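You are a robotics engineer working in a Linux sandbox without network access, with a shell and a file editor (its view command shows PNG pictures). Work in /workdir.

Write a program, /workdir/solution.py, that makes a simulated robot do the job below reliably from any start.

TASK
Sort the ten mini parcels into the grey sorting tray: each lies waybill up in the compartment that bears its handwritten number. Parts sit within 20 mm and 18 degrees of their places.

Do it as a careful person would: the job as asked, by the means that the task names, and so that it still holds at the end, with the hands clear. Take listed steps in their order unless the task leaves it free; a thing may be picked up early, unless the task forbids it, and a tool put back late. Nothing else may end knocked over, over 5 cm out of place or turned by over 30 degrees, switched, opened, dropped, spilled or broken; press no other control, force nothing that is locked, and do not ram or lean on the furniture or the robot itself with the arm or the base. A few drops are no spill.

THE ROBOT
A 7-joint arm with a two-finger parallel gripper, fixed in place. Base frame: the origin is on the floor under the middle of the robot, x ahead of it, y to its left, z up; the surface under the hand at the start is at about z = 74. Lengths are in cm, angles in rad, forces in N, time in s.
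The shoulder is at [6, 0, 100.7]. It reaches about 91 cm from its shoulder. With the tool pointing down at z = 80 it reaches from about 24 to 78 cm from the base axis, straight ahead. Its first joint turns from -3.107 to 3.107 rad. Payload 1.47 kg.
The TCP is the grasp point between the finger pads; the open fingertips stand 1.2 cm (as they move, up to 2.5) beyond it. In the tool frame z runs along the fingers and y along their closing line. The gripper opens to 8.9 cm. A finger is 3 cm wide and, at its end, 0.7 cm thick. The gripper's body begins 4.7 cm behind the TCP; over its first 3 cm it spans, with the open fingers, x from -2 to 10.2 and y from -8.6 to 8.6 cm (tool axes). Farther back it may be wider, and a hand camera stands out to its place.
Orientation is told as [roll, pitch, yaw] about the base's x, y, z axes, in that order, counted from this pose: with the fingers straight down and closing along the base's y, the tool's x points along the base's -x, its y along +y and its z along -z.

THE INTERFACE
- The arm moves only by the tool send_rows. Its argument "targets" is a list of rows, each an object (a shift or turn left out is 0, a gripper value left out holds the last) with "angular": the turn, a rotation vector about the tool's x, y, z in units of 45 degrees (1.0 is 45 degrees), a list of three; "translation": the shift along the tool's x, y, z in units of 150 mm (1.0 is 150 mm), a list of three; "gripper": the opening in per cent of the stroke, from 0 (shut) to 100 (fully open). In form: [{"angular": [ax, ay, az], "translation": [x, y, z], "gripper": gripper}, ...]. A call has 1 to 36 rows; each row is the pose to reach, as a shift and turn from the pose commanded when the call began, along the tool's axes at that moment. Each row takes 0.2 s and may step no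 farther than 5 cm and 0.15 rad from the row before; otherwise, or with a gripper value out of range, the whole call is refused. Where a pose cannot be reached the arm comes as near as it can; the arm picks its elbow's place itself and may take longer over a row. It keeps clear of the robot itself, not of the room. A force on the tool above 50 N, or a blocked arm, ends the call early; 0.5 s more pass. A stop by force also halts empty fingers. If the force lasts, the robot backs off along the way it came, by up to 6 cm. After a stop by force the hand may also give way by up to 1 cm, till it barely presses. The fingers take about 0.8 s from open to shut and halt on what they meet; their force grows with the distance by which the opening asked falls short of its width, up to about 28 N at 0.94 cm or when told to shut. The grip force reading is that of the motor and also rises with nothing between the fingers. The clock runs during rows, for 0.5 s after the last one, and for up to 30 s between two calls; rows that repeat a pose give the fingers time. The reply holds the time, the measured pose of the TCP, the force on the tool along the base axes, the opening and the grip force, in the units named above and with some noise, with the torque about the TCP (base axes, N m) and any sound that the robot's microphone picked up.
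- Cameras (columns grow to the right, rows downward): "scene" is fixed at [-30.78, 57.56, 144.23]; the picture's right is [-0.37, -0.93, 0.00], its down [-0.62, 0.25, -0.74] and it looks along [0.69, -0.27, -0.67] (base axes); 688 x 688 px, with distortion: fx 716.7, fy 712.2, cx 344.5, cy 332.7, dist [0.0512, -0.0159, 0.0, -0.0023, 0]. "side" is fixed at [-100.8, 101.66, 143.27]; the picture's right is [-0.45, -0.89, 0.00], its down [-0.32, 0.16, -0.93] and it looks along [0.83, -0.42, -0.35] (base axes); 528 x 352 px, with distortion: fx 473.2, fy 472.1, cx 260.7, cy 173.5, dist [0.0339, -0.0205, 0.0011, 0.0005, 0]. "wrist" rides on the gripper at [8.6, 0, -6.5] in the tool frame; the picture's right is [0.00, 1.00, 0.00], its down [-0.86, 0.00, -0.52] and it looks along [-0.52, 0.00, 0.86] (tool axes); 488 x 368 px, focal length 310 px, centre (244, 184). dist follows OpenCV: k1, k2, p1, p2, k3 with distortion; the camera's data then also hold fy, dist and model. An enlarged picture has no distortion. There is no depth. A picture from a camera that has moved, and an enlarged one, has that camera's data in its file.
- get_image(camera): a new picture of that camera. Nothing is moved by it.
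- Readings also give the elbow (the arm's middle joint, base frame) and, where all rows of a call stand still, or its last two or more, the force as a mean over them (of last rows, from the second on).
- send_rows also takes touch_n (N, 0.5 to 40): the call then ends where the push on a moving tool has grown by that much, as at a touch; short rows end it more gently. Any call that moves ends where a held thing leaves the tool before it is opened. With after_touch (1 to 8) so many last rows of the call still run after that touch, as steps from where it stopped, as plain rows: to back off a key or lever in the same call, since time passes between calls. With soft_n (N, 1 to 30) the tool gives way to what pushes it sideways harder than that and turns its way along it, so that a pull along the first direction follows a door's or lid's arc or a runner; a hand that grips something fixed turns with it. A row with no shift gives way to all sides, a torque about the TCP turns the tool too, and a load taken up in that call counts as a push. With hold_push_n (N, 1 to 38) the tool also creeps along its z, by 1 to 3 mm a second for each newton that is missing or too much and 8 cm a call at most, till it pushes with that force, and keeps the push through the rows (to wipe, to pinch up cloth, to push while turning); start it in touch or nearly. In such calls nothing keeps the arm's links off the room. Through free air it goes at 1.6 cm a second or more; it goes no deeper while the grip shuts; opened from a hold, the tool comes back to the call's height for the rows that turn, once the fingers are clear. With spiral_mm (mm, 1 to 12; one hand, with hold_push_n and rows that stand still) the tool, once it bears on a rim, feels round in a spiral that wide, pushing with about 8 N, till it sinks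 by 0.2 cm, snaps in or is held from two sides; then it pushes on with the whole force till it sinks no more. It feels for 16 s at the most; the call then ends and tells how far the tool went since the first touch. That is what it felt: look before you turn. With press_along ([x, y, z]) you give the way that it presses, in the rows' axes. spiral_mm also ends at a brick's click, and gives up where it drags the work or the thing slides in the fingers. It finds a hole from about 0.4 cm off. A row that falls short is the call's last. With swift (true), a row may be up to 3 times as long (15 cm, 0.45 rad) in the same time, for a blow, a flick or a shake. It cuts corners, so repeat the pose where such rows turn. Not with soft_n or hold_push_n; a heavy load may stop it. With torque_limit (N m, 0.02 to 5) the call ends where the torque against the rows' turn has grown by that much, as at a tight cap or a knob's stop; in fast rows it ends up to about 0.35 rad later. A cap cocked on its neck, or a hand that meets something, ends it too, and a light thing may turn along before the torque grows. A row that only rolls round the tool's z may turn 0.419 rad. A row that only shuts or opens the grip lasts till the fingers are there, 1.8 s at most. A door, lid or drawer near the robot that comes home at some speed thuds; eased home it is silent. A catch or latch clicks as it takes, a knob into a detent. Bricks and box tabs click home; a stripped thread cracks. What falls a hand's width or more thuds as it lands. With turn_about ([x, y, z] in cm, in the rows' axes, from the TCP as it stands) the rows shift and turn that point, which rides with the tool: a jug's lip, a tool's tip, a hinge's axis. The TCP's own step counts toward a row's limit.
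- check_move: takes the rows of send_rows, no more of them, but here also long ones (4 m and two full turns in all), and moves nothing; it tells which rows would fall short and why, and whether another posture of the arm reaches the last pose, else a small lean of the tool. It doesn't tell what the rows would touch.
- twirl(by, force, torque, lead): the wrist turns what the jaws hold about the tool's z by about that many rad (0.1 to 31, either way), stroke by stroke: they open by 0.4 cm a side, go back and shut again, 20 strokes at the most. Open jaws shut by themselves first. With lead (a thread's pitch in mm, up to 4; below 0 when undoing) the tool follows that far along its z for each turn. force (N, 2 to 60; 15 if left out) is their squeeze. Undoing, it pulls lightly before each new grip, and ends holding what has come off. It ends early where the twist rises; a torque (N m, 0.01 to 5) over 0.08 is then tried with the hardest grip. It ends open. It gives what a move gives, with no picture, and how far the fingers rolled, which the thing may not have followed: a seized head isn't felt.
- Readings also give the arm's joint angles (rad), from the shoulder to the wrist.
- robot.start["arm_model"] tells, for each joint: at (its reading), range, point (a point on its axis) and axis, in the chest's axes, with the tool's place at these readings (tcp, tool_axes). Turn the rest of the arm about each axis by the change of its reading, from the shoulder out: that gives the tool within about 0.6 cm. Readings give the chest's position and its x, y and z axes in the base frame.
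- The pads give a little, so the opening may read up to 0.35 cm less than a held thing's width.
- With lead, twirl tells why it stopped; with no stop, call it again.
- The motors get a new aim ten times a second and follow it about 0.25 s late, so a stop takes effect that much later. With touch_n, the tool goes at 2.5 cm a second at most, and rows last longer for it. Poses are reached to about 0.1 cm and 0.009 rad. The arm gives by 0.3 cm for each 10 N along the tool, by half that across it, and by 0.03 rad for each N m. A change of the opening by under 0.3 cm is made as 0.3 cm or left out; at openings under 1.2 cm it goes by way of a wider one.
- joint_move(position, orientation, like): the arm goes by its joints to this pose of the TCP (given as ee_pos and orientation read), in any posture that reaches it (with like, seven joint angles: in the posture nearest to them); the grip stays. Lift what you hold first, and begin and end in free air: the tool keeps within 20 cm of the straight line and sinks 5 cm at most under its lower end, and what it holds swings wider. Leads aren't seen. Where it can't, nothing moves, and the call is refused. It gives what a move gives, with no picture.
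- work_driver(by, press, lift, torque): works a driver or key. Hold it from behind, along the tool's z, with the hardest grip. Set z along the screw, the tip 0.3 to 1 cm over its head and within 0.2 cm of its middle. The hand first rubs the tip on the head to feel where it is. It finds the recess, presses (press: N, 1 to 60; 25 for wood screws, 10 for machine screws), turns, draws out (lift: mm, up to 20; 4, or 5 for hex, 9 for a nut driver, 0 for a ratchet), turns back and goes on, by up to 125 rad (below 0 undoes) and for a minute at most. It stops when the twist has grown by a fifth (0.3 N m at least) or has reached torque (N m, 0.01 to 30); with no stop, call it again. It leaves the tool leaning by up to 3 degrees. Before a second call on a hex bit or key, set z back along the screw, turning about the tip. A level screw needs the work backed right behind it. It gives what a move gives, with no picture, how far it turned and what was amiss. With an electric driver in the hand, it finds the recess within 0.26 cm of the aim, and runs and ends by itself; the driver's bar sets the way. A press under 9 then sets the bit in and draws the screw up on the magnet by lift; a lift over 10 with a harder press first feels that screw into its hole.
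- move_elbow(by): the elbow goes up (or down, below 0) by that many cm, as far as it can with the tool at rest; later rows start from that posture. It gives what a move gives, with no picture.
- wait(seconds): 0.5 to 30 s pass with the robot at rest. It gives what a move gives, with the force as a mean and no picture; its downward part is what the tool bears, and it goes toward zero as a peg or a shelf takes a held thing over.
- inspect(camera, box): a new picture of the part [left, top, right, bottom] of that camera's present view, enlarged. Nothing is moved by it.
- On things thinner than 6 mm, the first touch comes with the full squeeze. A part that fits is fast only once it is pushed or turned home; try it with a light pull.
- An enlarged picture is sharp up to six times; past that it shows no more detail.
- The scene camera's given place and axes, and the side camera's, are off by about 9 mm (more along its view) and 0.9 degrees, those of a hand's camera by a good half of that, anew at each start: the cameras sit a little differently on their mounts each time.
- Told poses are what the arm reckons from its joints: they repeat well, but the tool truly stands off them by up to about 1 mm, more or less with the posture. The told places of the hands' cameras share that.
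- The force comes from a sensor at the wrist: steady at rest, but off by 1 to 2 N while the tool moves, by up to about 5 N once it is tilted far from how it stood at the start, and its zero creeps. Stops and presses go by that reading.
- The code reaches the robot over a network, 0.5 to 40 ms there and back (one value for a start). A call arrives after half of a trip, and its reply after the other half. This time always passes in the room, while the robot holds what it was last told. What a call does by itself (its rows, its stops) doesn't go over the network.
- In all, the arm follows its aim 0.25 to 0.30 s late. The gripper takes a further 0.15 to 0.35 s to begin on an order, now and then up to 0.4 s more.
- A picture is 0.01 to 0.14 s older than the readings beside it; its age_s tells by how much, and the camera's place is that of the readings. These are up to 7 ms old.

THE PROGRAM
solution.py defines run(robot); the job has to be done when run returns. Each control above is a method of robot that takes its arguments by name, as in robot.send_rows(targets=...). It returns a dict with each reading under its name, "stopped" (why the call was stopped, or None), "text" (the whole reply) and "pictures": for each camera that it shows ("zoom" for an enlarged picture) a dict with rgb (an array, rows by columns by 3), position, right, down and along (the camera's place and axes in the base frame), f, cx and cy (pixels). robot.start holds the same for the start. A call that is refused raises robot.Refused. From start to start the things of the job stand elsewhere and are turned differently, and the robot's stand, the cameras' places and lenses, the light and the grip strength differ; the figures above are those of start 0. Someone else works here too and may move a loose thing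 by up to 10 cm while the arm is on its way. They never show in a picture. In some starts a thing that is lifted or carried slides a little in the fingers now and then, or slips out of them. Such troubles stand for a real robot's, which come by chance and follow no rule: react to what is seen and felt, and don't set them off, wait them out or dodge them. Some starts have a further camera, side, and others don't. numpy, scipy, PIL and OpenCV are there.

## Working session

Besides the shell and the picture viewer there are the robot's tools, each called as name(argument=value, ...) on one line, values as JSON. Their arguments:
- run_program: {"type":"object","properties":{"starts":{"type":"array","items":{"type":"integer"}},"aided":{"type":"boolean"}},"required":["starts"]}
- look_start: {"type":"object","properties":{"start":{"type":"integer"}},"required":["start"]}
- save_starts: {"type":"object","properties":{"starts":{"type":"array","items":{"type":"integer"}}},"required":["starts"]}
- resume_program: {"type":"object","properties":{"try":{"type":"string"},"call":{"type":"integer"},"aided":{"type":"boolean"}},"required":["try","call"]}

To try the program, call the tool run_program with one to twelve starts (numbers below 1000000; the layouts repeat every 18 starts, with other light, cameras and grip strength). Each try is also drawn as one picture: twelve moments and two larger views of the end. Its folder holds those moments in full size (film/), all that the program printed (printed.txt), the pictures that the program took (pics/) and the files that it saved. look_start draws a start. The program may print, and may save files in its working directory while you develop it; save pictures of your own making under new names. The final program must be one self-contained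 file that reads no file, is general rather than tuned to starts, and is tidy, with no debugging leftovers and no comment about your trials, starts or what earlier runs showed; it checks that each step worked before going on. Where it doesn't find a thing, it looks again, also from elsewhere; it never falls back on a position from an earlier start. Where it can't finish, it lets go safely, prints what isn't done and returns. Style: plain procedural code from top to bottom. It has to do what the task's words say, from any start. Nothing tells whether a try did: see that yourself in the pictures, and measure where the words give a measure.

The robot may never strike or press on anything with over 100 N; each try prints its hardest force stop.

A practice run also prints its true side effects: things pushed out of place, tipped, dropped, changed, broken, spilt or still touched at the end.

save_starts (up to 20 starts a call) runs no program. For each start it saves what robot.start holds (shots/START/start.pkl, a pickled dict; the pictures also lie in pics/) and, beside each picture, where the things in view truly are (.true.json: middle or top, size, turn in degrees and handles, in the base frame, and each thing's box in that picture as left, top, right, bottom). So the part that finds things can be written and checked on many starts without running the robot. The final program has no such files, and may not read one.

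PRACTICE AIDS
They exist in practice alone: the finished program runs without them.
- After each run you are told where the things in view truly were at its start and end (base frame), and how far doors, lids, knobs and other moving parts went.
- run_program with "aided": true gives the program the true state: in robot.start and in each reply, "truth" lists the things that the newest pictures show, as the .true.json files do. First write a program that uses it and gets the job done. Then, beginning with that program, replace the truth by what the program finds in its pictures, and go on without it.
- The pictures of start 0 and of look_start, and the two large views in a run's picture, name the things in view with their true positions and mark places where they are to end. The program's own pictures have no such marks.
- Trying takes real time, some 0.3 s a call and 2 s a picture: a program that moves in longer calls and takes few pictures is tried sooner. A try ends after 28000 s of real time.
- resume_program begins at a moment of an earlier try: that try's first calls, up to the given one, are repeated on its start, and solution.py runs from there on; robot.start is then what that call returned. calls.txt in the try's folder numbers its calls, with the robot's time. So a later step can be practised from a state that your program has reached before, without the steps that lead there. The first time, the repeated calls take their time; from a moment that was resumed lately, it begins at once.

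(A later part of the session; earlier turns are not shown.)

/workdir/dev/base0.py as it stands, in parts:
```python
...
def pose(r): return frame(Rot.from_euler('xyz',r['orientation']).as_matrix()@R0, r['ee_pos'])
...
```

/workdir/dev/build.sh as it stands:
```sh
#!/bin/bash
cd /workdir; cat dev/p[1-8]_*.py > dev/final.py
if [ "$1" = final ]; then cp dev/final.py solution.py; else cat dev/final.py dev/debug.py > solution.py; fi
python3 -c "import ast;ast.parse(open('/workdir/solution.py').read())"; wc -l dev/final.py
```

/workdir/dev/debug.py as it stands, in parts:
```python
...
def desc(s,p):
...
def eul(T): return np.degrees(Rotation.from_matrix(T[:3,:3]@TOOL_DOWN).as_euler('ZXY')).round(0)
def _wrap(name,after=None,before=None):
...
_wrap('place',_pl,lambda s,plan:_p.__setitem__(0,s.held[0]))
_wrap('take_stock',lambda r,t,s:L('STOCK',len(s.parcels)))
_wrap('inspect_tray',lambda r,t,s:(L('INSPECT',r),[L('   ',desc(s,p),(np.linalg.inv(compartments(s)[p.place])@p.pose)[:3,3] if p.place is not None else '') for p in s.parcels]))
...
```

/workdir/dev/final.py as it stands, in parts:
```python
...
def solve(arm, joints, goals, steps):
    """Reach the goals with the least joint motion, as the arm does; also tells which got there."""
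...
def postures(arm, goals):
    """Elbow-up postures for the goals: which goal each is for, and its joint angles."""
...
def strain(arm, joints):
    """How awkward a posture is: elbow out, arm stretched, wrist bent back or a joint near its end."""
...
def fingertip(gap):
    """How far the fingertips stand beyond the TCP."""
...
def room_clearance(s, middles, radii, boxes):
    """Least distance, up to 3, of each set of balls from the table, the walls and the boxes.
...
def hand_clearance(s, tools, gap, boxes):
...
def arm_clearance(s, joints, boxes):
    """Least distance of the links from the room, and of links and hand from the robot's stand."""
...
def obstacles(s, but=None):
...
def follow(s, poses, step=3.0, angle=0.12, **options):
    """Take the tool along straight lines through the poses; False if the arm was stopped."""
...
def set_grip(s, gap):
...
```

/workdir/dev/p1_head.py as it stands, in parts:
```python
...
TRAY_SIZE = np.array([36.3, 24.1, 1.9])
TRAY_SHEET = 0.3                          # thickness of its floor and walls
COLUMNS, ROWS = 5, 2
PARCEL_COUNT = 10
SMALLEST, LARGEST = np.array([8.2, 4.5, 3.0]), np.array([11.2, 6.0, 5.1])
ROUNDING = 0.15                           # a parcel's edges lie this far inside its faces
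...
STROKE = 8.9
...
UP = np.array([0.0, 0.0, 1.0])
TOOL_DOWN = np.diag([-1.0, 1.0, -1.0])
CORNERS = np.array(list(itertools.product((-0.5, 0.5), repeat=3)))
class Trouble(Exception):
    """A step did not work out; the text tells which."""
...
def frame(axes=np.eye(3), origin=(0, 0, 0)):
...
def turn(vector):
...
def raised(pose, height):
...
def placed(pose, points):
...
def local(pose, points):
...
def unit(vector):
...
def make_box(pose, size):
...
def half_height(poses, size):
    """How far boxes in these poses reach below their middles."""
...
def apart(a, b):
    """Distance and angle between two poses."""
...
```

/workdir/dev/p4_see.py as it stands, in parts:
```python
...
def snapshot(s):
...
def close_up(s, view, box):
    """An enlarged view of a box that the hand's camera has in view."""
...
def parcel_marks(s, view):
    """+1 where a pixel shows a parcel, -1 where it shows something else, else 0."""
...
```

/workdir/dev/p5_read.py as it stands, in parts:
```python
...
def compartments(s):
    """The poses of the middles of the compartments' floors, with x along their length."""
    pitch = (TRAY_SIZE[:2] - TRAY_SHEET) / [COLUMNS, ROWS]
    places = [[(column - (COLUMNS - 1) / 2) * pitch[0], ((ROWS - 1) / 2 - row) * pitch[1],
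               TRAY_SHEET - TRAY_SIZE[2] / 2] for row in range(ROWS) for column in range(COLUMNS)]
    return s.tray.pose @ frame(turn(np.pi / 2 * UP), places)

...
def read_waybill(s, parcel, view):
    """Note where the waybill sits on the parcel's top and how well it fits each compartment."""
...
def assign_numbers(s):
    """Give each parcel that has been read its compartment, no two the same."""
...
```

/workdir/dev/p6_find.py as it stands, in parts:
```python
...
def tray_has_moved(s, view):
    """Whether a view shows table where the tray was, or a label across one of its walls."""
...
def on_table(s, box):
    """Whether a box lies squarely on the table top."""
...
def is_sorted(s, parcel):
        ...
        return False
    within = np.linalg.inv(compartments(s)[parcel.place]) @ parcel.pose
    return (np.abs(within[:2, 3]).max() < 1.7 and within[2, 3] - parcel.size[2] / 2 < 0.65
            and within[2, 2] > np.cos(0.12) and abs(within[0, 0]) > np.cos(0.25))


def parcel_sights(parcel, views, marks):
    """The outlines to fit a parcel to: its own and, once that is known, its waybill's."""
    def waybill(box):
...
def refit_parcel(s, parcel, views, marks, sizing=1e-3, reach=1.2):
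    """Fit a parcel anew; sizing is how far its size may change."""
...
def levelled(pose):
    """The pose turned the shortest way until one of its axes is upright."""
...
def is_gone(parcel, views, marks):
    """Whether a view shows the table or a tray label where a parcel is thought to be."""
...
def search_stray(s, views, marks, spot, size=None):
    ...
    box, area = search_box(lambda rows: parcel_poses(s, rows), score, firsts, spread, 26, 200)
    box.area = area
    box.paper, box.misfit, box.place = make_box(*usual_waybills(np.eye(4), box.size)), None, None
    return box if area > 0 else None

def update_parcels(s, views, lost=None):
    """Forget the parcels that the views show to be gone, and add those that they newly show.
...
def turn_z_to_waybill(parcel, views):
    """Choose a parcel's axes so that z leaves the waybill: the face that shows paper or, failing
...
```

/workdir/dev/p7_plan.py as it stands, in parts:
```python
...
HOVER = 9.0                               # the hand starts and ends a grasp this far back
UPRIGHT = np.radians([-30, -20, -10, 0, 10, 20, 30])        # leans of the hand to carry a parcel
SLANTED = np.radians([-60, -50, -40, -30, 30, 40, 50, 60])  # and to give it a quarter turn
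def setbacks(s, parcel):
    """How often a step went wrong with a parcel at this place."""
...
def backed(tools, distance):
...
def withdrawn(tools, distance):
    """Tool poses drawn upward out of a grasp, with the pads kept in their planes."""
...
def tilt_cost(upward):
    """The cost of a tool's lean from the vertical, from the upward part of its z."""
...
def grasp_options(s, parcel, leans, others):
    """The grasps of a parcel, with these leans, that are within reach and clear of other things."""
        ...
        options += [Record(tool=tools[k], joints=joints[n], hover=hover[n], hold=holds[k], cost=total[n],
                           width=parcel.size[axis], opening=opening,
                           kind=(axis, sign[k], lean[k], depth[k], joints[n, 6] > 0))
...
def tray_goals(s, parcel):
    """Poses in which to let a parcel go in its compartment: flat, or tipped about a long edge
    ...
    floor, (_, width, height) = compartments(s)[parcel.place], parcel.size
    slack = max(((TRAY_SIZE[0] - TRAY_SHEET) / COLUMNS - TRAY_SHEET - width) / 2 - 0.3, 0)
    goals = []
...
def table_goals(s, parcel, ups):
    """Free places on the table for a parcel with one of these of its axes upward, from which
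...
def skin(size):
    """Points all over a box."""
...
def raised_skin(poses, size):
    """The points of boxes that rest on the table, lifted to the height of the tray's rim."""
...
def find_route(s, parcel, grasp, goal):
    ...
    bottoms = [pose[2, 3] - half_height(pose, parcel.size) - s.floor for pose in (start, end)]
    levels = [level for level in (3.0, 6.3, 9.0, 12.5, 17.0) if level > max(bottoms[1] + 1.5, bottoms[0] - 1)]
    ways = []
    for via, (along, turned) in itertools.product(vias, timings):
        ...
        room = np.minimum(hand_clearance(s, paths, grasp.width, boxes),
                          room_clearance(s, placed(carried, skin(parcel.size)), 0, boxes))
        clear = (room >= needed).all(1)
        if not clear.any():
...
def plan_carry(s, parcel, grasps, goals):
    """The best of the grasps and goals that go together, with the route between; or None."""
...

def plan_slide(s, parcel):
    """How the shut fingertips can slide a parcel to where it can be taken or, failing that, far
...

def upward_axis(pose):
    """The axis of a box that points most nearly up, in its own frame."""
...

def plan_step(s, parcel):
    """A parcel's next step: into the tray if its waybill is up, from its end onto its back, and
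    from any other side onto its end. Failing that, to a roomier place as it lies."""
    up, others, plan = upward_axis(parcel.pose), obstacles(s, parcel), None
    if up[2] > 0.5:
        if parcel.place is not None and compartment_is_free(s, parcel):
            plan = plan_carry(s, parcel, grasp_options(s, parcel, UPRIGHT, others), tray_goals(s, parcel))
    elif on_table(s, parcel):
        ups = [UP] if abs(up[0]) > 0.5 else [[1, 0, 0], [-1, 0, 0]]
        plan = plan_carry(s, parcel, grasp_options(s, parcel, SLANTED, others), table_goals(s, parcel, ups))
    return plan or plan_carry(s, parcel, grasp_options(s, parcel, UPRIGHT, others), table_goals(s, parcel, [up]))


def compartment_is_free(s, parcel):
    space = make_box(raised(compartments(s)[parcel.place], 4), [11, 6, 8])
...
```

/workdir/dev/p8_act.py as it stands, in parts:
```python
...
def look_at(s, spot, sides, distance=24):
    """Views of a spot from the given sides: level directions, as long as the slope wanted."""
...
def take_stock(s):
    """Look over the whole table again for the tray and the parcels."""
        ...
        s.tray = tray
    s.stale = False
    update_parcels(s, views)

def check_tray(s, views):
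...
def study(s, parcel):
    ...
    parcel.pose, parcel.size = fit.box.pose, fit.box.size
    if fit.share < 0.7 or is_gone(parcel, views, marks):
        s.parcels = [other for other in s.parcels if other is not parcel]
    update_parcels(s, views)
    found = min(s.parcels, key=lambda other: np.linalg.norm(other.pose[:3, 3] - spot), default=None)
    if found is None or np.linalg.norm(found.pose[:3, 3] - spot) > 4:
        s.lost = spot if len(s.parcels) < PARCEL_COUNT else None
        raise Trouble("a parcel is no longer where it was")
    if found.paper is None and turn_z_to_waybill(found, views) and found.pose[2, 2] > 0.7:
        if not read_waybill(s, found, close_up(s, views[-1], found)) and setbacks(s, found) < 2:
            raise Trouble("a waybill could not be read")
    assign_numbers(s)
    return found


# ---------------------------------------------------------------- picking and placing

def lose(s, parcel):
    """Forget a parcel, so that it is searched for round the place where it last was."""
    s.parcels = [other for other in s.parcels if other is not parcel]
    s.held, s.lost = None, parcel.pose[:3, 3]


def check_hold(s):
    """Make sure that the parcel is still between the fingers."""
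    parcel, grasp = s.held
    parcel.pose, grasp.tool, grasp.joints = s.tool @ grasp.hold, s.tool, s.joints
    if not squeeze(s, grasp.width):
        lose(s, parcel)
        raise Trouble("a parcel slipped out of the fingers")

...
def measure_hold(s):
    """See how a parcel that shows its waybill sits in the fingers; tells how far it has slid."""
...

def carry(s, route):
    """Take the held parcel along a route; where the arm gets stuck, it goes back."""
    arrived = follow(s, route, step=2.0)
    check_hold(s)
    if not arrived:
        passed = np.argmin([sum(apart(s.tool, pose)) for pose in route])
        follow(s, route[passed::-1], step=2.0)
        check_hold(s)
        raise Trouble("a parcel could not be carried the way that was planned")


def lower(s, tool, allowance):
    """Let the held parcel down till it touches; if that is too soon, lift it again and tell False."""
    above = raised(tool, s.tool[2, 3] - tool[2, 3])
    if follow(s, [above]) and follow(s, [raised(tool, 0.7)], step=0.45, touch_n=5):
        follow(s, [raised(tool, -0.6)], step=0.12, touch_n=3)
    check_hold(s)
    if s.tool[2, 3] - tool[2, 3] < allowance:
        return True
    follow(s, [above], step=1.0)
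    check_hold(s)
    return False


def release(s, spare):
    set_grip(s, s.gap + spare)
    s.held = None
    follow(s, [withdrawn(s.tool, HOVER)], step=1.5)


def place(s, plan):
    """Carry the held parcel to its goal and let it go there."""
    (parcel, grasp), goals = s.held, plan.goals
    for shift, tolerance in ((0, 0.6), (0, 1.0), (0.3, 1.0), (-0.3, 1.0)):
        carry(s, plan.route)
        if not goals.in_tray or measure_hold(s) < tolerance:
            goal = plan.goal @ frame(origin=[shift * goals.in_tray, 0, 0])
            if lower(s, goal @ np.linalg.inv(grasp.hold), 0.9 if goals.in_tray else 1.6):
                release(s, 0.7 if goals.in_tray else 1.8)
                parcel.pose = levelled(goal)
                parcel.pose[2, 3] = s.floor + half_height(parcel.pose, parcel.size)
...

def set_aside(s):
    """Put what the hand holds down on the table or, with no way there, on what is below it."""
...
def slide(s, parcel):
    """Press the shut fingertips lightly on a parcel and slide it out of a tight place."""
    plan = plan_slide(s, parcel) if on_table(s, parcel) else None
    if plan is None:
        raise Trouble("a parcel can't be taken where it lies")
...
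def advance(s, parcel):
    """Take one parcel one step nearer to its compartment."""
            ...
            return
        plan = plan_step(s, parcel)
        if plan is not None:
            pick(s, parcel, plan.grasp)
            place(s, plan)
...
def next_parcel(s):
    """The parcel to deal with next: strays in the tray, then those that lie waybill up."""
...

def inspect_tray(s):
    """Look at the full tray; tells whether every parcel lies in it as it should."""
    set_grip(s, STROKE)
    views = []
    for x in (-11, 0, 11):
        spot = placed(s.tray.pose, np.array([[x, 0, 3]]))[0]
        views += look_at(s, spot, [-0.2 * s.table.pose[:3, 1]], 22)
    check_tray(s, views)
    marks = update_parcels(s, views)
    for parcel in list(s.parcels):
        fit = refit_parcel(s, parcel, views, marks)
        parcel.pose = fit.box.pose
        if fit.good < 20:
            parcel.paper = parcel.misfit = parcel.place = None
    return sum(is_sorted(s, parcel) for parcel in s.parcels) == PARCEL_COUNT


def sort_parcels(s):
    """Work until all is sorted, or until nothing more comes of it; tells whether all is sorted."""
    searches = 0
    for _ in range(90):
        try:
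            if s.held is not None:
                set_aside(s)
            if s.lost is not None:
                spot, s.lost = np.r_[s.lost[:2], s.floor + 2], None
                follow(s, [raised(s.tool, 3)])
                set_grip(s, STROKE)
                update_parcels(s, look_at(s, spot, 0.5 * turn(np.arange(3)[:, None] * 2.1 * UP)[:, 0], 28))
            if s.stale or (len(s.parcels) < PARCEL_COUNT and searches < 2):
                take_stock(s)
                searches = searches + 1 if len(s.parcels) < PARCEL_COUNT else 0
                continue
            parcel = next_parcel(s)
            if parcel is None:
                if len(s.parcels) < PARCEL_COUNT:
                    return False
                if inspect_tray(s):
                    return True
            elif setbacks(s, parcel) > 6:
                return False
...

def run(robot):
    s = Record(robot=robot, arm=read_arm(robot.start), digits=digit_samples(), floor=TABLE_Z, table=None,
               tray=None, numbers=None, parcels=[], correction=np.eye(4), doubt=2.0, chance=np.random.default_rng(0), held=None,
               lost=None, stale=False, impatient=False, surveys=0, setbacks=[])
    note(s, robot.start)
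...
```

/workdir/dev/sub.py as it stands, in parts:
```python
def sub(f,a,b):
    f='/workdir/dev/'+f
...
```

```bash
cd /workdir; cat > /tmp/e.py <<'EOF'
exec(open('/workdir/dev/sub.py').read())
sub('p6_find.py','''    box.area = area
''','')
sub('p6_find.py','return box if area > 0 else None','return box if area > 12 else None')
sub('p1_head.py','''PARCEL_COUNT = 10
''','''COMPARTMENT = (TRAY_SIZE[:2] - TRAY_SHEET) / [COLUMNS, ROWS]
PARCEL_COUNT = 10
''')
sub('p5_read.py','''    pitch = (TRAY_SIZE[:2] - TRAY_SHEET) / [COLUMNS, ROWS]
    places = [[(column - (COLUMNS - 1) / 2) * pitch[0], ((ROWS - 1) / 2 - row) * pitch[1],
''','''    places = [[(column - (COLUMNS - 1) / 2) * COMPARTMENT[0], ((ROWS - 1) / 2 - row) * COMPARTMENT[1],
''')
between('p6_find.py','''    within = np.linalg.inv(compartments(s)[parcel.place]) @ parcel.pose
''','def parcel_sights','''    within = np.linalg.inv(compartments(s)[parcel.place]) @ parcel.pose
    bottom = placed(within, CORNERS[::2] * parcel.size)
    return ((np.abs(bottom[:, 1::-1]) < COMPARTMENT / 2 + 0.4).all() and bottom[:, 2].mean() < 0.9
            and abs(within[2, 0]) < 0.09 and within[2, 2] > np.cos(0.15))


''')
# planning
sub('p7_plan.py','''slack = max(((TRAY_SIZE[0] - TRAY_SHEET) / COLUMNS - TRAY_SHEET - width) / 2 - 0.3, 0)''','''slack = max((COMPARTMENT[0] - TRAY_SHEET - width) / 2 - 0.3, 0)''')
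sub('p7_plan.py','''UPRIGHT = np''','''SAG, DEEP_SAG = 1.3, 4.5                  # how far a held parcel may hang lower than is known
UPRIGHT = np''')
sub('p7_plan.py','''width=parcel.size[axis], opening=opening,''','''width=parcel.size[axis], opening=opening, sag=SAG if on_table(s, parcel) else DEEP_SAG,''')
sub('p7_plan.py','''    levels = [level for level in (3.0, 6.3, 9.0, 12.5, 17.0) if level > max(bottoms[1] + 1.5, bottoms[0] - 1)]
''','''    lowest = max(bottoms[1] + 1.5, min(bottoms[0] - 1, 10), grasp.sag + 1)
    levels = [level for level in (3.0, 4.3, 7.6, 11.0, 16.0) if level > lowest]
''')
sub('p7_plan.py','''room_clearance(s, placed(carried, skin(parcel.size)), 0, boxes))
        clear''','''room_clearance(s, placed(raised(carried, -grasp.sag), skin(parcel.size)), 0, boxes))
        clear''')
between('p7_plan.py','def plan_slide','def upward_axis','''def slides_on_table(s, parcel):
    """Shifts of a parcel over the table: first those after which it can be taken, then far ones."""
    boxes = obstacles(s, parcel)
    headings = turn(np.arange(12)[:, None] * np.pi / 6 * UP) @ s.table.pose[:3, 0]
    moves = np.concatenate([length * headings for length in (1.5, 3, 5, 9, 15, 24)])
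    slid = frame(origin=np.linspace(0, 1, 9)[:, None, None] * moves) @ parcel.pose
    room = room_clearance(s, raised_skin(slid, parcel.size), 0, boxes)
    usable = (room > min(room[0, 0] - 0.2, 0.3)).all(0)
    usable &= local(s.table.pose, slid[-1, :, :3, 3])[:, 1] > 5 - s.table.size[1] / 2
    costs = 0.2 * np.linalg.norm(moves, axis=1) - room[-1]
    costs += s.chance.uniform(0, 0.3 * setbacks(s, parcel), len(costs))
    order = [k for k in np.argsort(costs) if usable[k]]
    for k in order:
        if len(grasp_options(s, make_box(slid[-1, k], parcel.size), UPRIGHT, boxes)) > 5:
            yield moves[k]
    yield from moves[order[::-1]]


def slides_in_tray(s, parcel):
    """The shift that lets a parcel that is caught on the tray's walls sink in between them."""
    offsets = (compartments(s) - parcel.pose)[:, :3, 3] * [1, 1, 0]
    offset = offsets[np.linalg.norm(offsets, axis=1).argmin()]
    return [offset + 0.3 * unit(offset)] * int(np.linalg.norm(offset) < 5)


def plan_slide(s, parcel):
    """How the shut fingertips can slide a parcel out of a tight place; None if they can't."""
    boxes, resting = obstacles(s, parcel), on_table(s, parcel)
    headings = turn(np.arange(12)[:, None] * np.pi / 6 * UP) @ s.table.pose[:3, :3]
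    leans = turn(np.concatenate([lean * headings[:, :, 0] for lean in (0.1, 0.35, 0.5, 0.65, 0.8)]))
    axes = (leans[:, None] @ headings @ TOOL_DOWN).reshape(-1, 3, 3)
    top = placed(parcel.pose, upward_axis(parcel.pose)[None] * parcel.size / 2)[0]
    for move in (slides_on_table if resting else slides_in_tray)(s, parcel):
        behind = (parcel.size / 2 / (np.abs(unit(move) @ parcel.pose[:3, :3]) + 1e-9)).min() - 0.8
        tools = backed(frame(axes, top - resting * behind * unit(move)), fingertip(0))
        shifts = frame(origin=np.linspace(0, 1, 9)[:, None] * move)
        stops = np.array([raised(tools, 6), *shifts[:, None] @ tools, shifts[-1] @ raised(tools, 6)])
        good = np.flatnonzero((hand_clearance(s, raised(stops, 0.5), 0, boxes) > 0.3).all(0))
        which, hover = postures(s.arm, stops[0, good])
        if not len(which):
            continue
        joints, which = hover, good[which]
        total = tilt_cost(tools[which, 2, 2]) + strain(s.arm, hover)
        for stop in stops[:, which]:
            joints, reached = solve(s.arm, joints, stop, 5)
            total[~reached | (arm_clearance(s, joints, boxes) < 1.5) | (strain(s.arm, joints) > 2.5)] = np.inf
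        if np.isfinite(total.min()):
            return Record(hover=hover[total.argmin()], tool=tools[which[total.argmin()]], shift=shifts[-1])
    return None


''')
between('p7_plan.py','def plan_step','def compartment_is_free','''def plan_step(s, parcel):
    """A parcel's next step from the table: into the tray if its waybill is up, from its end onto
    its back, and from any other side onto its end. Failing that, to a free place as it lies."""
    up, others, plan = upward_axis(parcel.pose), obstacles(s, parcel), None
    if on_table(s, parcel) and up[2] < 0.5:
        ups = [UP] if abs(up[0]) > 0.5 else [[1, 0, 0], [-1, 0, 0]]
        plan = plan_carry(s, parcel, grasp_options(s, parcel, SLANTED, others), table_goals(s, parcel, ups))
    elif on_table(s, parcel) and parcel.place is not None and compartment_is_free(s, parcel):
        plan = plan_carry(s, parcel, grasp_options(s, parcel, UPRIGHT, others), tray_goals(s, parcel))
    return plan or plan_carry(s, parcel, grasp_options(s, parcel, UPRIGHT, others), table_goals(s, parcel, [up]))


''')
# acting
between('p8_act.py','''    if fit.share < 0.7 or is_gone(parcel, views, marks):
''','# ---------------------------------------------------------------- picking','''    if fit.share < 0.7 or is_gone(parcel, views, marks):
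        s.parcels = [other for other in s.parcels if other is not parcel]
    update_parcels(s, views, parcel)
    found = min(s.parcels, key=lambda other: np.linalg.norm(other.pose[:3, 3] - spot), default=None)
    if found is None or np.linalg.norm(found.pose[:3, 3] - spot) > 4:
        s.lost = parcel if len(s.parcels) < PARCEL_COUNT else None
        raise Trouble("a parcel is no longer where it was")
    has_waybill = found.paper is not None or turn_z_to_waybill(found, views)
    if has_waybill and found.misfit is None and found.pose[2, 2] > 0.98:
        if not read_waybill(s, found, close_up(s, views[-1], found)) and setbacks(s, found) < 2:
            raise Trouble("a waybill could not be read")
    assign_numbers(s)
    return found


def look_for_lost(s):
    """Search for the lost parcel round the place where it last was."""
    parcel, s.lost = s.lost, None
    follow(s, [raised(s.tool, 3)])
    set_grip(s, STROKE)
    sides = 0.5 * turn(np.arange(3)[:, None] * 2.1 * UP)[:, 0]
    views = look_at(s, np.r_[parcel.pose[:2, 3], s.floor + 2], sides, 28)
    if any(tray_has_moved(s, view) for view in views):
        take_stock(s)
    if views:
        update_parcels(s, views, parcel)


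''')
sub('p8_act.py','s.held, s.lost = None, parcel.pose[:3, 3]','s.held, s.lost = None, parcel')
between('p8_act.py','def carry(','def set_aside','''def carry(s, route):
    """Take the held parcel along a route; where that is stopped, go back, higher up."""
    arrived = follow(s, route, step=2.0)
    check_hold(s)
    if not arrived:
        passed = np.argmin([sum(apart(s.tool, pose)) for pose in route])
        follow(s, raised(np.array([s.tool, *route[passed::-1]]), DEEP_SAG), step=2.0)
        check_hold(s)
        s.held[1].sag = DEEP_SAG
        raise Trouble("a parcel could not be carried the way that was planned")


def lower(s, tool, allowance):
    """Let the held parcel down till it touches; if that is too soon, lift it again and tell False."""
    above = raised(tool, s.tool[2, 3] - tool[2, 3])
    if follow(s, [above]) and follow(s, [raised(tool, 0.7)], step=0.45, touch_n=5):
        follow(s, [raised(tool, -0.6)], step=0.12, touch_n=3)
    check_hold(s)
    if s.tool[2, 3] - tool[2, 3] < allowance:
        return True
    s.held[1].sag = DEEP_SAG
    follow(s, [raised(s.tool, 3)], step=1.0)
    check_hold(s)
    return False


def release(s, spare):
    set_grip(s, s.gap + spare)
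    s.held = None
    follow(s, [withdrawn(s.tool, HOVER)], step=1.5)


def check_placed(s, parcel, goal, in_tray):
    """See where a parcel has come to rest after it was let go in a goal pose."""
    parcel.pose = levelled(goal)
    parcel.pose[2, 3] = s.floor + in_tray * TRAY_SHEET + half_height(parcel.pose, parcel.size)
    view = snapshot(s)
    fit = refit_parcel(s, parcel, [view], [parcel_marks(s, view)])
    if fit.share > 0.6:
        parcel.pose = fit.box.pose
    elif not in_tray or fit.share < 0.4:
        lose(s, parcel)
    if not in_tray:
        parcel.paper = parcel.misfit = parcel.place = None


def place(s, plan):
    """Carry the held parcel to its goal and let it go there."""
    (parcel, grasp), goals = s.held, plan.goals
    for shift, tolerance in ((0, 0.6), (0, 1.0), (0.3, 1.0), (-0.3, 1.0)):
        carry(s, plan.route)
        if not goals.in_tray or measure_hold(s) < tolerance:
            goal = plan.goal @ frame(origin=[shift * goals.in_tray, 0, 0])
            if lower(s, goal @ np.linalg.inv(grasp.hold), 0.9 if goals.in_tray else 1.5 + grasp.sag):
                release(s, 0.7 if goals.in_tray else 1.8)
                check_placed(s, parcel, goal, goals.in_tray)
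                return
            if not goals.in_tray:
                goals.costs += 5 * (np.linalg.norm((goals.poses - goal)[:, :3, 3], axis=1) < 8)
        plan = plan_carry(s, parcel, [grasp], goals)
        if plan is None:
            break
    raise Trouble("a parcel could not be put where it was meant to go")


''')
sub('p8_act.py','''    plan = plan_slide(s, parcel) if on_table(s, parcel) else None
''','''    plan = plan_slide(s, parcel)
''')
sub('p8_act.py','''        plan = plan_step(s, parcel)
        if plan is not None:
''','''        plan, s.inspected = plan_step(s, parcel), False
        if plan is not None:
''')
between('p8_act.py','def inspect_tray','def run(robot)','''def inspect_tray(s):
    """Measure the parcels in the full tray again; one that is seen badly has to be read anew."""
    set_grip(s, STROKE)
    views = []
    for x in (-11, 0, 11):
        spot = placed(s.tray.pose, np.array([[x, 0, 3]]))[0]
        views += look_at(s, spot, [-0.2 * s.table.pose[:3, 1]], 22)
    check_tray(s, views)
    marks = update_parcels(s, views)
    for parcel in s.parcels:
        fit = refit_parcel(s, parcel, views, marks)
        parcel.pose = fit.box.pose
        if fit.good < 20 or fit.share < 0.6:
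            parcel.misfit = parcel.place = None
    s.inspected = True


def sort_parcels(s):
    """Work until all is sorted, or until nothing more comes of it; tells whether all is sorted."""
    searches = 0
    for _ in range(90):
        try:
            if s.held is not None:
                set_aside(s)
            if s.lost is not None:
                look_for_lost(s)
            if s.stale or (len(s.parcels) < PARCEL_COUNT and searches < 2):
                take_stock(s)
                searches = searches + 1 if len(s.parcels) < PARCEL_COUNT else 0
                continue
            parcel = next_parcel(s)
            if parcel is not None and setbacks(s, parcel) < 7:
                advance(s, parcel)
            elif parcel is not None or len(s.parcels) < PARCEL_COUNT:
                return False
            elif s.inspected:
                return True
            else:
                inspect_tray(s)
        except Trouble as trouble:
            print(f"Trying again: {trouble}.")
    return False


''')
sub('p8_act.py','impatient=False, surveys','impatient=False, inspected=False, surveys')
sub('p8_act.py','''    s.stale = False
    update''','''    s.stale = s.inspected = False
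    update''')
EOF
python3 /tmp/e.py; dev/build.sh final; cat viz/mc.py
```

```text
1875 dev/final.py
exec(open('/workdir/viz/common.py').read())
import copy
SIZES={58:(10.3,5.5,4.0,0),85:(9.1,4.9,3.6,1),27:(9.7,5.3,4.6,2),21:(10.5,5.2,4.4,2),70:(8.7,5.1,4.2,0),52:(10.7,5.6,3.4,0),16:(9.9,5.4,3.8,0),63:(8.9,5.5,4.8,0),35:(10.1,5.0,4.0,1),76:(9.3,5.3,3.5,0)}
LAY=pickle.load(open('/workdir/viz/layouts.pkl','rb'))
G=np.array(list(itertools.product(np.linspace(-.5,.5,9),np.linspace(-.5,.5,5),(-.4,0,.4))))
def valid(s,p,gap):
    c=local(s.table.pose,corners(p)); L,D,_=s.table.size
    if np.abs(c[:,0]).max()>L/2-0.05 or np.abs(c[:,1]).max()>D/2-0.05: return False
    pts=placed(p.pose,G*p.size)
    return all(box_distance(o,pts).min()>gap and box_distance(p,placed(o.pose,G*o.size)).min()>gap for o in obstacles(s,p))
def make(seed,gap=1.8):
    rng=np.random.default_rng(seed)
    s=Record(**copy.deepcopy(LAY[seed%18])); s.chance=np.random.default_rng(0); s.doubt=0; s.setbacks=[]; s.impatient=False; s.parcels=[]
    for n,(l,w,h,k) in SIZES.items():
        while True:
            ax=turn(rng.uniform(0,2*np.pi)*UP)@turn([k*np.pi/2*rng.choice([-1,1]),0,0]); size=np.array([l,w,h])
            xy=placed(s.table.pose,np.array([[rng.uniform(-50,50),rng.uniform(-19,19),0]]))[0]
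            p=Record(pose=frame(ax,[xy[0],xy[1],s.floor+half_height(ax,size)]),size=size,paper=None,misfit=None,place=s.numbers.index(n),n=n)
            if valid(s,p,gap): break
        s.parcels.append(p)
    return s
def desc(s,p):
    x=local(s.table.pose,p.pose[:3,3]); a=np.degrees(np.arctan2(*(p.pose[:3,0]@s.table.pose[:3,:3])[1::-1]))
    c=local(s.table.pose,corners(p)); L,D,_=s.table.size
    return f"#{p.n} ({x[0]:.1f},{x[1]:.1f}) yaw {a:.0f} up {upward_axis(p.pose)} wall x {L/2-np.abs(c[:,0]).max():.1f} y {D/2-c[:,1].max():.1f} reach {np.linalg.norm(p.pose[:2,3]-s.arm.points[0,:2]):.1f}"
def play(s):
    steps=0
    for _ in range(70):
        p=next_parcel(s)
        if p is None: return steps,[]
        if setbacks(s,p)>3: break
        plan=plan_step(s,p)
        if plan is None:
            sl=plan_slide(s,p) if setbacks(s,p) else None
            s.setbacks.append(p.pose[:3,3].copy())
            if sl is not None: p.pose=sl.shift@p.pose; steps+=100
            continue
        steps+=1
        if plan.goals is None: p.pose=plan.goal; continue
        p.pose=levelled(plan.goal); p.pose[2,3]=s.floor+half_height(p.pose,p.size)+plan.goals.in_tray*TRAY_SHEET
        if plan.goals.in_tray: p.pose=compartments(s)[p.place]@frame(origin=p.size[2]/2*UP)
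        s.tool=plan.route[-1]
    return steps,[p for p in s.parcels if not is_sorted(s,p)]
if __name__=='__main__':
    for seed in eval(sys.argv[1]):
        s=make(seed,float(sys.argv[2])); t=time.time(); steps,left=play(s)
        print(seed,steps,len(s.setbacks),'%.0fs'%(time.time()-t),[desc(s,p)+f' g{len(grasp_options(s,p,UPRIGHT,obstacles(s,p)))}' for p in left],flush=True)
```

```bash
cd /workdir; python3 - <<'EOF'
import glob,re,numpy as np
A={True:[],False:[]}
for f in glob.glob('runs/01[25]*/log.txt'):
    L=open(f).read().split('\n')
    for i,l in enumerate(L):
        if '] placed' in l and 'refit 1' in L[i-1]:
            m=re.search(r'good (\d+) share ([\d.]+) moved ([\d.]+) ([\d.]+)',L[i-1]); tb='place' 
            plan=[x for x in L[:i] if ' plan ' in x][-1]
            A['tray True' in plan].append([float(x) for x in m.groups()])
for k,v in A.items():
    v=np.array(v); print(k,len(v)); print(np.percentile(v,[0,1,3,10,50,90,99,100],axis=0).round(2))
EOF
cat > /tmp/e.py <<'EOF'
exec(open('/workdir/dev/sub.py').read())
sub('p8_act.py','''    if fit.share < 0.7 or is_gone(parcel, views, marks):
        s.parcels = [other for other in s.parcels if other is not parcel]
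    update_parcels(s, views, parcel)
''','''    doubtful = fit.share < 0.7 or is_gone(parcel, views, marks)
    if doubtful:
        s.parcels = [other for other in s.parcels if other is not parcel]
    update_parcels(s, views, parcel if doubtful else None)
''')
EOF
python3 /tmp/e.py; dev/build.sh final; (python3 viz/mc.py "range(0,4)" 1.8 & python3 viz/mc.py "range(4,8)" 1.8; wait)
```

```text
True 167
[[7.400e+01 6.200e-01 4.000e-02 1.000e-02]
 [7.830e+01 6.900e-01 5.000e-02 1.000e-02]
 [8.894e+01 7.100e-01 6.000e-02 1.000e-02]
 [9.500e+01 8.000e-01 8.000e-02 1.000e-02]
 [1.050e+02 9.100e-01 1.800e-01 3.000e-02]
 [1.164e+02 9.800e-01 3.400e-01 6.000e-02]
 [1.220e+02 1.000e+00 6.200e-01 1.200e-01]
 [1.250e+02 1.000e+00 9.900e-01 1.500e-01]]
False 144
[[2.300e+01 5.500e-01 1.000e-02 0.000e+00]
 [2.743e+01 5.600e-01 2.000e-02 0.000e+00]
 [2.900e+01 5.900e-01 3.000e-02 0.000e+00]
 [3.300e+01 7.200e-01 8.000e-02 0.000e+00]
 [4.500e+01 9.700e-01 2.600e-01 2.000e-02]
 [5.370e+01 1.000e+00 6.600e-01 7.000e-02]
 [6.914e+01 1.000e+00 2.780e+00 2.100e-01]
 [1.100e+02 1.000e+00 3.330e+00 2.800e-01]]
1876 dev/final.py
0 18 0 28s []
4 118 2 31s []
5 18 0 36s []
1 18 0 39s []
6 18 0 33s []
2 18 0 39s []
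7 18 0 34s []
3 18 0 32s []
```

```bash
cd /workdir; cat > /tmp/e.py <<'EOF'
exec(open('/workdir/dev/sub.py').read())
sub('p8_act.py','''    elif not in_tray or fit.share < 0.4:
''','''    else:
''')
sub('debug.py',"_wrap('take_stock'","_wrap('search_stray',lambda r,t,s,*a:L('  stray',desc(s,r),None if r is None else local(s.tray.pose,r.pose[:3,3])))\n_wrap('plan_slide',lambda r,t,s,p:L('  SLIDE',None if r is None else (r.shift[:3,3],eul(r.tool))))\n_wrap('take_stock'")
EOF
python3 /tmp/e.py; dev/build.sh; cat dev/final.py dev/debug.py dev/t_drop.py > solution.py
```

```text
1876 dev/final.py
```

run_program(starts=[13,2,4,10,1,5])

```text
start 13: the program ran to its end; ended at 1366 s after 941 calls; force stops 0; side effects: none; picture: runs/016_start13/film.png
truly, at the start (base frame, cm): 
truly, at the end (base frame, cm): sorting tray middle [47.8, 2.9, 74.9], turned -85.0 degrees; mini parcel middle [40.6, 16.7, 76.4], turned -85.0 degrees; mini parcel middle [43.3, -12.1, 76.2], turned 95.0 degrees; mini parcel middle [53.8, 3.5, 76.7], turned -85.0 degrees; mini parcel middle [42.2, 2.4, 76.5], turned 95.0 degrees; mini parcel middle [55.0, -11.0, 76.1], turned 95.0 degrees; mini parcel middle [52.3, 17.7, 76.3], turned 95.0 degrees; mini parcel middle [53.0, 10.6, 76.6], turned 95.0 degrees; mini parcel middle [41.1, 9.5, 76.8], turned -84.0 degrees; mini parcel middle [54.5, -3.7, 76.4], turned 95.0 degrees; mini parcel middle [42.6, -4.8, 76.1], turned -84.0 degrees
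Trying again: a parcel slipped out of the fingers.
Trying again: a parcel slipped out of the fingers.
Trying again: a parcel slipped out of the fingers.
Trying again: a parcel slipped out of the fingers.
Trying again: a parcel slipped out of the fingers.
Trying again: a parcel slipped out of the fingers.
Trying again: a parcel slipped out of the fingers.
All ten parcels lie waybill up in their compartments.

start 2: the program ran to its end; ended at 1174 s after 831 calls; force stops 0; side effects: none; picture: runs/016_start2/film.png
truly, at the start (base frame, cm): 
truly, at the end (base frame, cm): sorting tray middle [45.4, 9.4, 74.9], turned 3.0 degrees; mini parcel middle [31.8, 2.9, 76.4], turned -176.0 degrees; mini parcel middle [59.8, 4.5, 76.2], turned -176.0 degrees; mini parcel middle [45.0, 15.4, 76.7], turned 3.0 degrees; mini parcel middle [45.8, 3.4, 76.5], turned -176.0 degrees; mini parcel middle [59.2, 16.5, 76.1], turned 4.0 degrees; mini parcel middle [30.6, 14.5, 76.3], turned -177.0 degrees; mini parcel middle [37.8, 15.1, 76.6], turned -177.0 degrees; mini parcel middle [38.5, 3.2, 76.8], turned -176.0 degrees; mini parcel middle [52.2, 15.8, 76.4], turned -178.0 degrees; mini parcel middle [52.8, 4.0, 76.1], turned 4.0 degrees
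Trying again: a parcel slipped out of the fingers.
Trying again: a parcel slipped out of the fingers.
Trying again: a parcel slipped out of the fingers.
Trying again: a parcel slipped out of the fingers.
Trying again: a parcel was not where the fingers went for it.
Trying again: a parcel slipped out of the fingers.
Trying again: a parcel slipped out of the fingers.
All ten parcels lie waybill up in their compartments.

start 4: the program ran to its end; ended at 1236 s after 853 calls; force stops 0; side effects: none; picture: runs/016_start4/film.png
truly, at the start (base frame, cm): 
truly, at the end (base frame, cm): sorting tray middle [44.8, -2.9, 74.9], turned -85.0 degrees; mini parcel middle [37.6, 10.9, 76.4], turned -85.0 degrees; mini parcel middle [40.3, -17.8, 76.2], turned -88.0 degrees; mini parcel middle [51.0, -2.4, 76.7], turned -84.0 degrees; mini parcel middle [39.1, -3.5, 76.5], turned 95.0 degrees; mini parcel middle [52.0, -16.7, 76.1], turned -85.0 degrees; mini parcel middle [49.6, 12.0, 76.3], turned -86.0 degrees; mini parcel middle [50.2, 4.9, 76.6], turned -85.0 degrees; mini parcel middle [38.4, 3.7, 76.8], turned -85.0 degrees; mini parcel middle [51.5, -9.5, 76.4], turned 95.0 degrees; mini parcel middle [39.5, -10.6, 76.1], turned 95.0 degrees
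Trying again: a parcel slipped out of the fingers.
Trying again: a parcel slipped out of the fingers.
Trying again: a parcel slipped out of the fingers.
Trying again: a parcel slipped out of the fingers.
Trying again: a parcel slipped out of the fingers.
Trying again: a parcel slipped out of the fingers.
All ten parcels lie waybill up in their compartments.

start 10: the program ran to its end; ended at 1351 s after 931 calls; force stops 0; side effects: none; picture: runs/016_start10/film.png
truly, at the start (base frame, cm): 
truly, at the end (base frame, cm): sorting tray middle [44.7, 32.4, 74.9], turned -46.0 degrees; mini parcel middle [30.4, 38.7, 76.4], turned -46.0 degrees; mini parcel middle [50.5, 18.0, 76.2], turned 134.0 degrees; mini parcel middle [49.0, 36.4, 76.7], turned -47.0 degrees; mini parcel middle [40.5, 28.4, 76.5], turned 133.0 degrees; mini parcel middle [58.8, 26.0, 76.1], turned -46.0 degrees; mini parcel middle [39.2, 47.0, 76.3], turned -48.0 degrees; mini parcel middle [44.2, 41.8, 76.6], turned 134.0 degrees; mini parcel middle [35.6, 33.5, 76.8], turned 135.0 degrees; mini parcel middle [53.8, 31.1, 76.4], turned -46.0 degrees; mini parcel middle [45.3, 23.1, 76.1], turned -46.0 degrees
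Trying again: a parcel was not where the fingers went for it.
Trying again: a parcel slipped out of the fingers.
Trying again: a parcel slipped out of the fingers.
Trying again: a parcel slipped out of the fingers.
Trying again: a parcel slipped out of the fingers.
Trying again: a parcel slipped out of the fingers.
Trying again: a parcel slipped out of the fingers.
All ten parcels lie waybill up in their compartments.

start 1: the program ran to its end; ended at 1324 s after 944 calls; force stops 0; side effects: none; picture: runs/016_start1/film.png
truly, at the start (base frame, cm): 
truly, at the end (base frame, cm): sorting tray middle [33.8, 33.7, 74.9], turned -40.0 degrees; mini parcel middle [18.8, 38.4, 76.4], turned -40.0 degrees; mini parcel middle [41.0, 20.0, 76.2], turned -40.0 degrees; mini parcel middle [37.6, 38.4, 76.7], turned 140.0 degrees; mini parcel middle [30.0, 29.3, 76.5], turned -40.0 degrees; mini parcel middle [48.2, 29.2, 76.1], turned 140.0 degrees; mini parcel middle [26.5, 47.5, 76.3], turned -42.0 degrees; mini parcel middle [32.0, 42.8, 76.6], turned 140.0 degrees; mini parcel middle [24.3, 34.0, 76.8], turned -41.0 degrees; mini parcel middle [42.9, 34.0, 76.4], turned 139.0 degrees; mini parcel middle [35.4, 24.5, 76.1], turned -39.0 degrees
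Trying again: a parcel slipped out of the fingers.
Trying again: a parcel was not where the fingers went for it.
Trying again: a parcel slipped out of the fingers.
Trying again: a parcel slipped out of the fingers.
Trying again: a parcel was not where the fingers went for it.
Trying again: a parcel slipped out of the fingers.
Trying again: a parcel slipped out of the fingers.
Trying again: a parcel slipped out of the fingers.
Trying again: a parcel does not sit in the fingers as it should.
Trying again: a parcel slipped out of the fingers.
Trying again: a parcel slipped out of the fingers.
Trying again: a parcel slipped out of the fingers.
Trying again: a parcel slipped out of the fingers.
All ten parcels lie waybill up in their compartments.

start 5: the program ran to its end; ended at 28 s after 32 calls; force stops 1, the hardest at 108 N; side effects: none; picture: runs/016_start5/film.png
truly, at the start (base frame, cm): 
truly, at the end (base frame, cm): 
Stopped: the arm was stopped on its way: the force on the tool passed its limit at 108 N (the readings are from after the stop); the commanded pose is now the measured one.
Not done: no parcel is sorted.
```

```bash
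cd /workdir; cat runs/016_start5/log.txt; cut -c1-260 runs/016_start5/calls.txt; ls runs/016_start5/pics runs/016_start5/film
```

```text
[   23 c32] TROUBLE the arm was stopped on its way: the force on the tool passed its limit at 108 N (the readings are from after the stop); the commanded pose is now the measured one
[   23 c32] END
1 1.8 s send_rows
2 3.7 s joint_move
3 4.7 s wait
4 4.7 s get_image
5 5.8 s joint_move
6 6.8 s wait
7 6.9 s get_image
8 8.3 s joint_move
9 9.3 s wait
10 9.3 s get_image
11 10.5 s joint_move
12 11.5 s wait
13 11.5 s get_image
14 13.1 s joint_move
15 14.1 s wait
16 14.1 s get_image
17 15.6 s joint_move
18 16.6 s wait
19 16.6 s get_image
20 18.2 s joint_move
21 19.2 s wait
22 19.2 s get_image
23 20.7 s joint_move
24 21.7 s wait
25 21.7 s get_image
26 23.0 s joint_move
27 24.0 s wait
28 24.0 s get_image
29 25.4 s joint_move
30 26.4 s wait
31 26.4 s get_image
32 27.6 s joint_move
runs/016_start5/film:
00_0s.png
01_6s.png
02_6s.png
03_11s.png
04_11s.png
05_17s.png
06_17s.png
07_22s.png
08_22s.png
09_28s.png
10_28s.png
11_28s.png

runs/016_start5/pics:
000_scene.json
000_scene.png
000_side.json
000_side.png
000_wrist.json
000_wrist.png
004_wrist.json
004_wrist.png
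008_wrist.json
008_wrist.png
011_wrist.json
011_wrist.png
015_wrist.json
015_wrist.png
018_wrist.json
018_wrist.png
022_wrist.json
022_wrist.png
025_wrist.json
025_wrist.png
029_wrist.json
029_wrist.png
032_wrist.json
032_wrist.png
035_wrist.json
035_wrist.png
```

View /workdir/runs/016_start5/film.png

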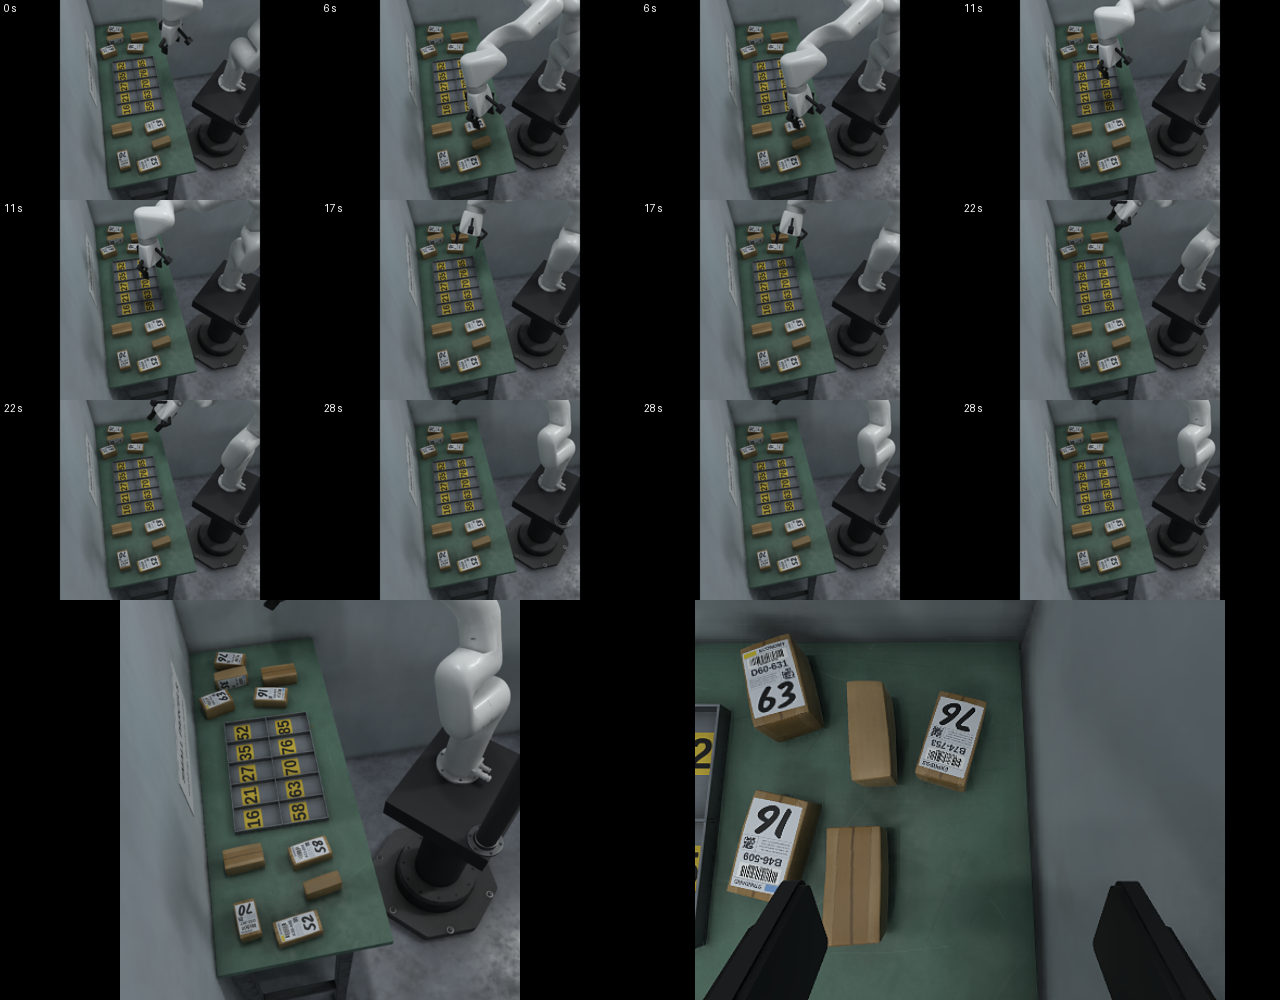

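```bash
cd /workdir; grep bearings runs/009_start5/log.txt | cut -c1-250; head -c 600 runs/016_start5/pics/000_scene.json; echo; head -c 600 runs/009_start5/pics/000_scene.json; echo; ls shots 2>/dev/null; for f in runs/016_start5/pics/0{29,32,35}_wrist.json runs/009_start5/pics/0{29,32,35,39}_wrist.json; do echo $f; head -c 300 $f; echo; done; cut -c1-60 runs/009_start5/calls.txt | sed -n 28,40p
```

```text
[   43 c40] bearings corr [ 0.15 -0.23  0.42] [-0.52 -0.33  0.05] floor 73.98 table [45.83 31.58] [101.91  39.89   2.4 ] tray [46.35 31.11 74.93] [0.69 0.02 2.15] [85, 76, 70, 63, 58, 52, 35, 27, 21, 16]
{"position": [-12.55, 89.3, 193.21], "right": [-0.8099, -0.5865, 0.0], "down": [-0.4921, 0.6795, -0.5441], "along": [0.3192, -0.4407, -0.839], "f": 898.4, "cx": 344.5, "cy": 332.7, "fy": 892.7, "dist": [0.0512, -0.0159, 0.0, -0.0023, 0], "model": "radial", "age_s": 0.094}
{"position": [-12.55, 89.3, 193.21], "right": [-0.8099, -0.5865, 0.0], "down": [-0.4921, 0.6795, -0.5441], "along": [0.3192, -0.4407, -0.839], "f": 898.4, "cx": 344.5, "cy": 332.7, "fy": 892.7, "dist": [0.0512, -0.0159, 0.0, -0.0023, 0], "model": "radial", "age_s": 0.094}
0
1
10
11
12
13
14
15
16
17
2
3
4
5
6
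7
8
9
runs/016_start5/pics/029_wrist.json
{"position": [52.11, 7.52, 108.85], "right": [0.8663, -0.4986, -0.0301], "down": [-0.4778, -0.81, -0.3402], "along": [0.1453, 0.3091, -0.9399], "f": 310.0, "cx": 244.0, "cy": 184.0, "age_s": 0.025}
runs/016_start5/pics/032_wrist.json
{"position": [59.79, 11.18, 108.77], "right": [0.9262, -0.0035, 0.3772], "down": [-0.026, -0.9981, 0.0545], "along": [0.3763, -0.0603, -0.9245], "f": 310.0, "cx": 244.0, "cy": 184.0, "age_s": 0.043}
runs/016_start5/pics/035_wrist.json
{"position": [68.84, -8.27, 108.84], "right": [0.4972, -0.8642, -0.0781], "down": [-0.8462, -0.4629, -0.2641], "along": [0.1921, 0.1974, -0.9614], "f": 310.0, "cx": 244.0, "cy": 184.0, "age_s": 0.024}
runs/009_start5/pics/029_wrist.json
{"position": [52.04, 7.51, 108.81], "right": [0.867, -0.4971, -0.0317], "down": [-0.4772, -0.8105, -0.3397], "along": [0.1432, 0.3097, -0.94], "f": 310.0, "cx": 244.0, "cy": 184.0, "age_s": 0.045}
runs/009_start5/pics/032_wrist.json
{"position": [59.76, 11.27, 108.8], "right": [0.9265, -0.0034, 0.3762], "down": [-0.0271, -0.9979, 0.0579], "along": [0.3753, -0.0638, -0.9247], "f": 310.0, "cx": 244.0, "cy": 184.0, "age_s": 0.046}
runs/009_start5/pics/035_wrist.json

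runs/009_start5/pics/039_wrist.json
{"position": [76.92, 6.03, 108.8], "right": [0.8587, -0.4983, 0.1196], "down": [-0.4985, -0.8664, -0.03], "along": [0.1186, -0.0339, -0.9924], "f": 310.0, "cx": 244.0, "cy": 184.0, "age_s": 0.031}
28 27.2 s get_image
29 28.6 s joint_move
30 29.6 s wait
31 29.6 s get_image
32 31.8 s joint_move
33 32.8 s wait
34 32.8 s get_image
35 35.0 s joint_move
36 36.0 s wait
37 36.0 s get_image
38 38.6 s joint_move
39 39.6 s wait
40 39.6 s get_imagehead: cannot open 'runs/009_start5/pics/035_wrist.json' for reading: No such file or directory
```

save_starts(starts=[0,1,2,3,4,5,6,7,8,9,10,11,12,13,14,15,16,17])

```text
shots/0: start.pkl, 
shots/1: start.pkl, 
shots/2: start.pkl, 
shots/3: start.pkl, 
shots/4: start.pkl, 
shots/5: start.pkl, 
shots/6: start.pkl, 
shots/7: start.pkl, 
shots/8: start.pkl, 
shots/9: start.pkl, 
shots/10: start.pkl, 
shots/11: start.pkl, 
shots/12: start.pkl, 
shots/13: start.pkl, 
shots/14: start.pkl, pics/000_scene.true.json, pics/000_wrist.true.json, pics/000_side.true.json
shots/15: start.pkl, 
shots/16: start.pkl, 
shots/17: start.pkl, 
```

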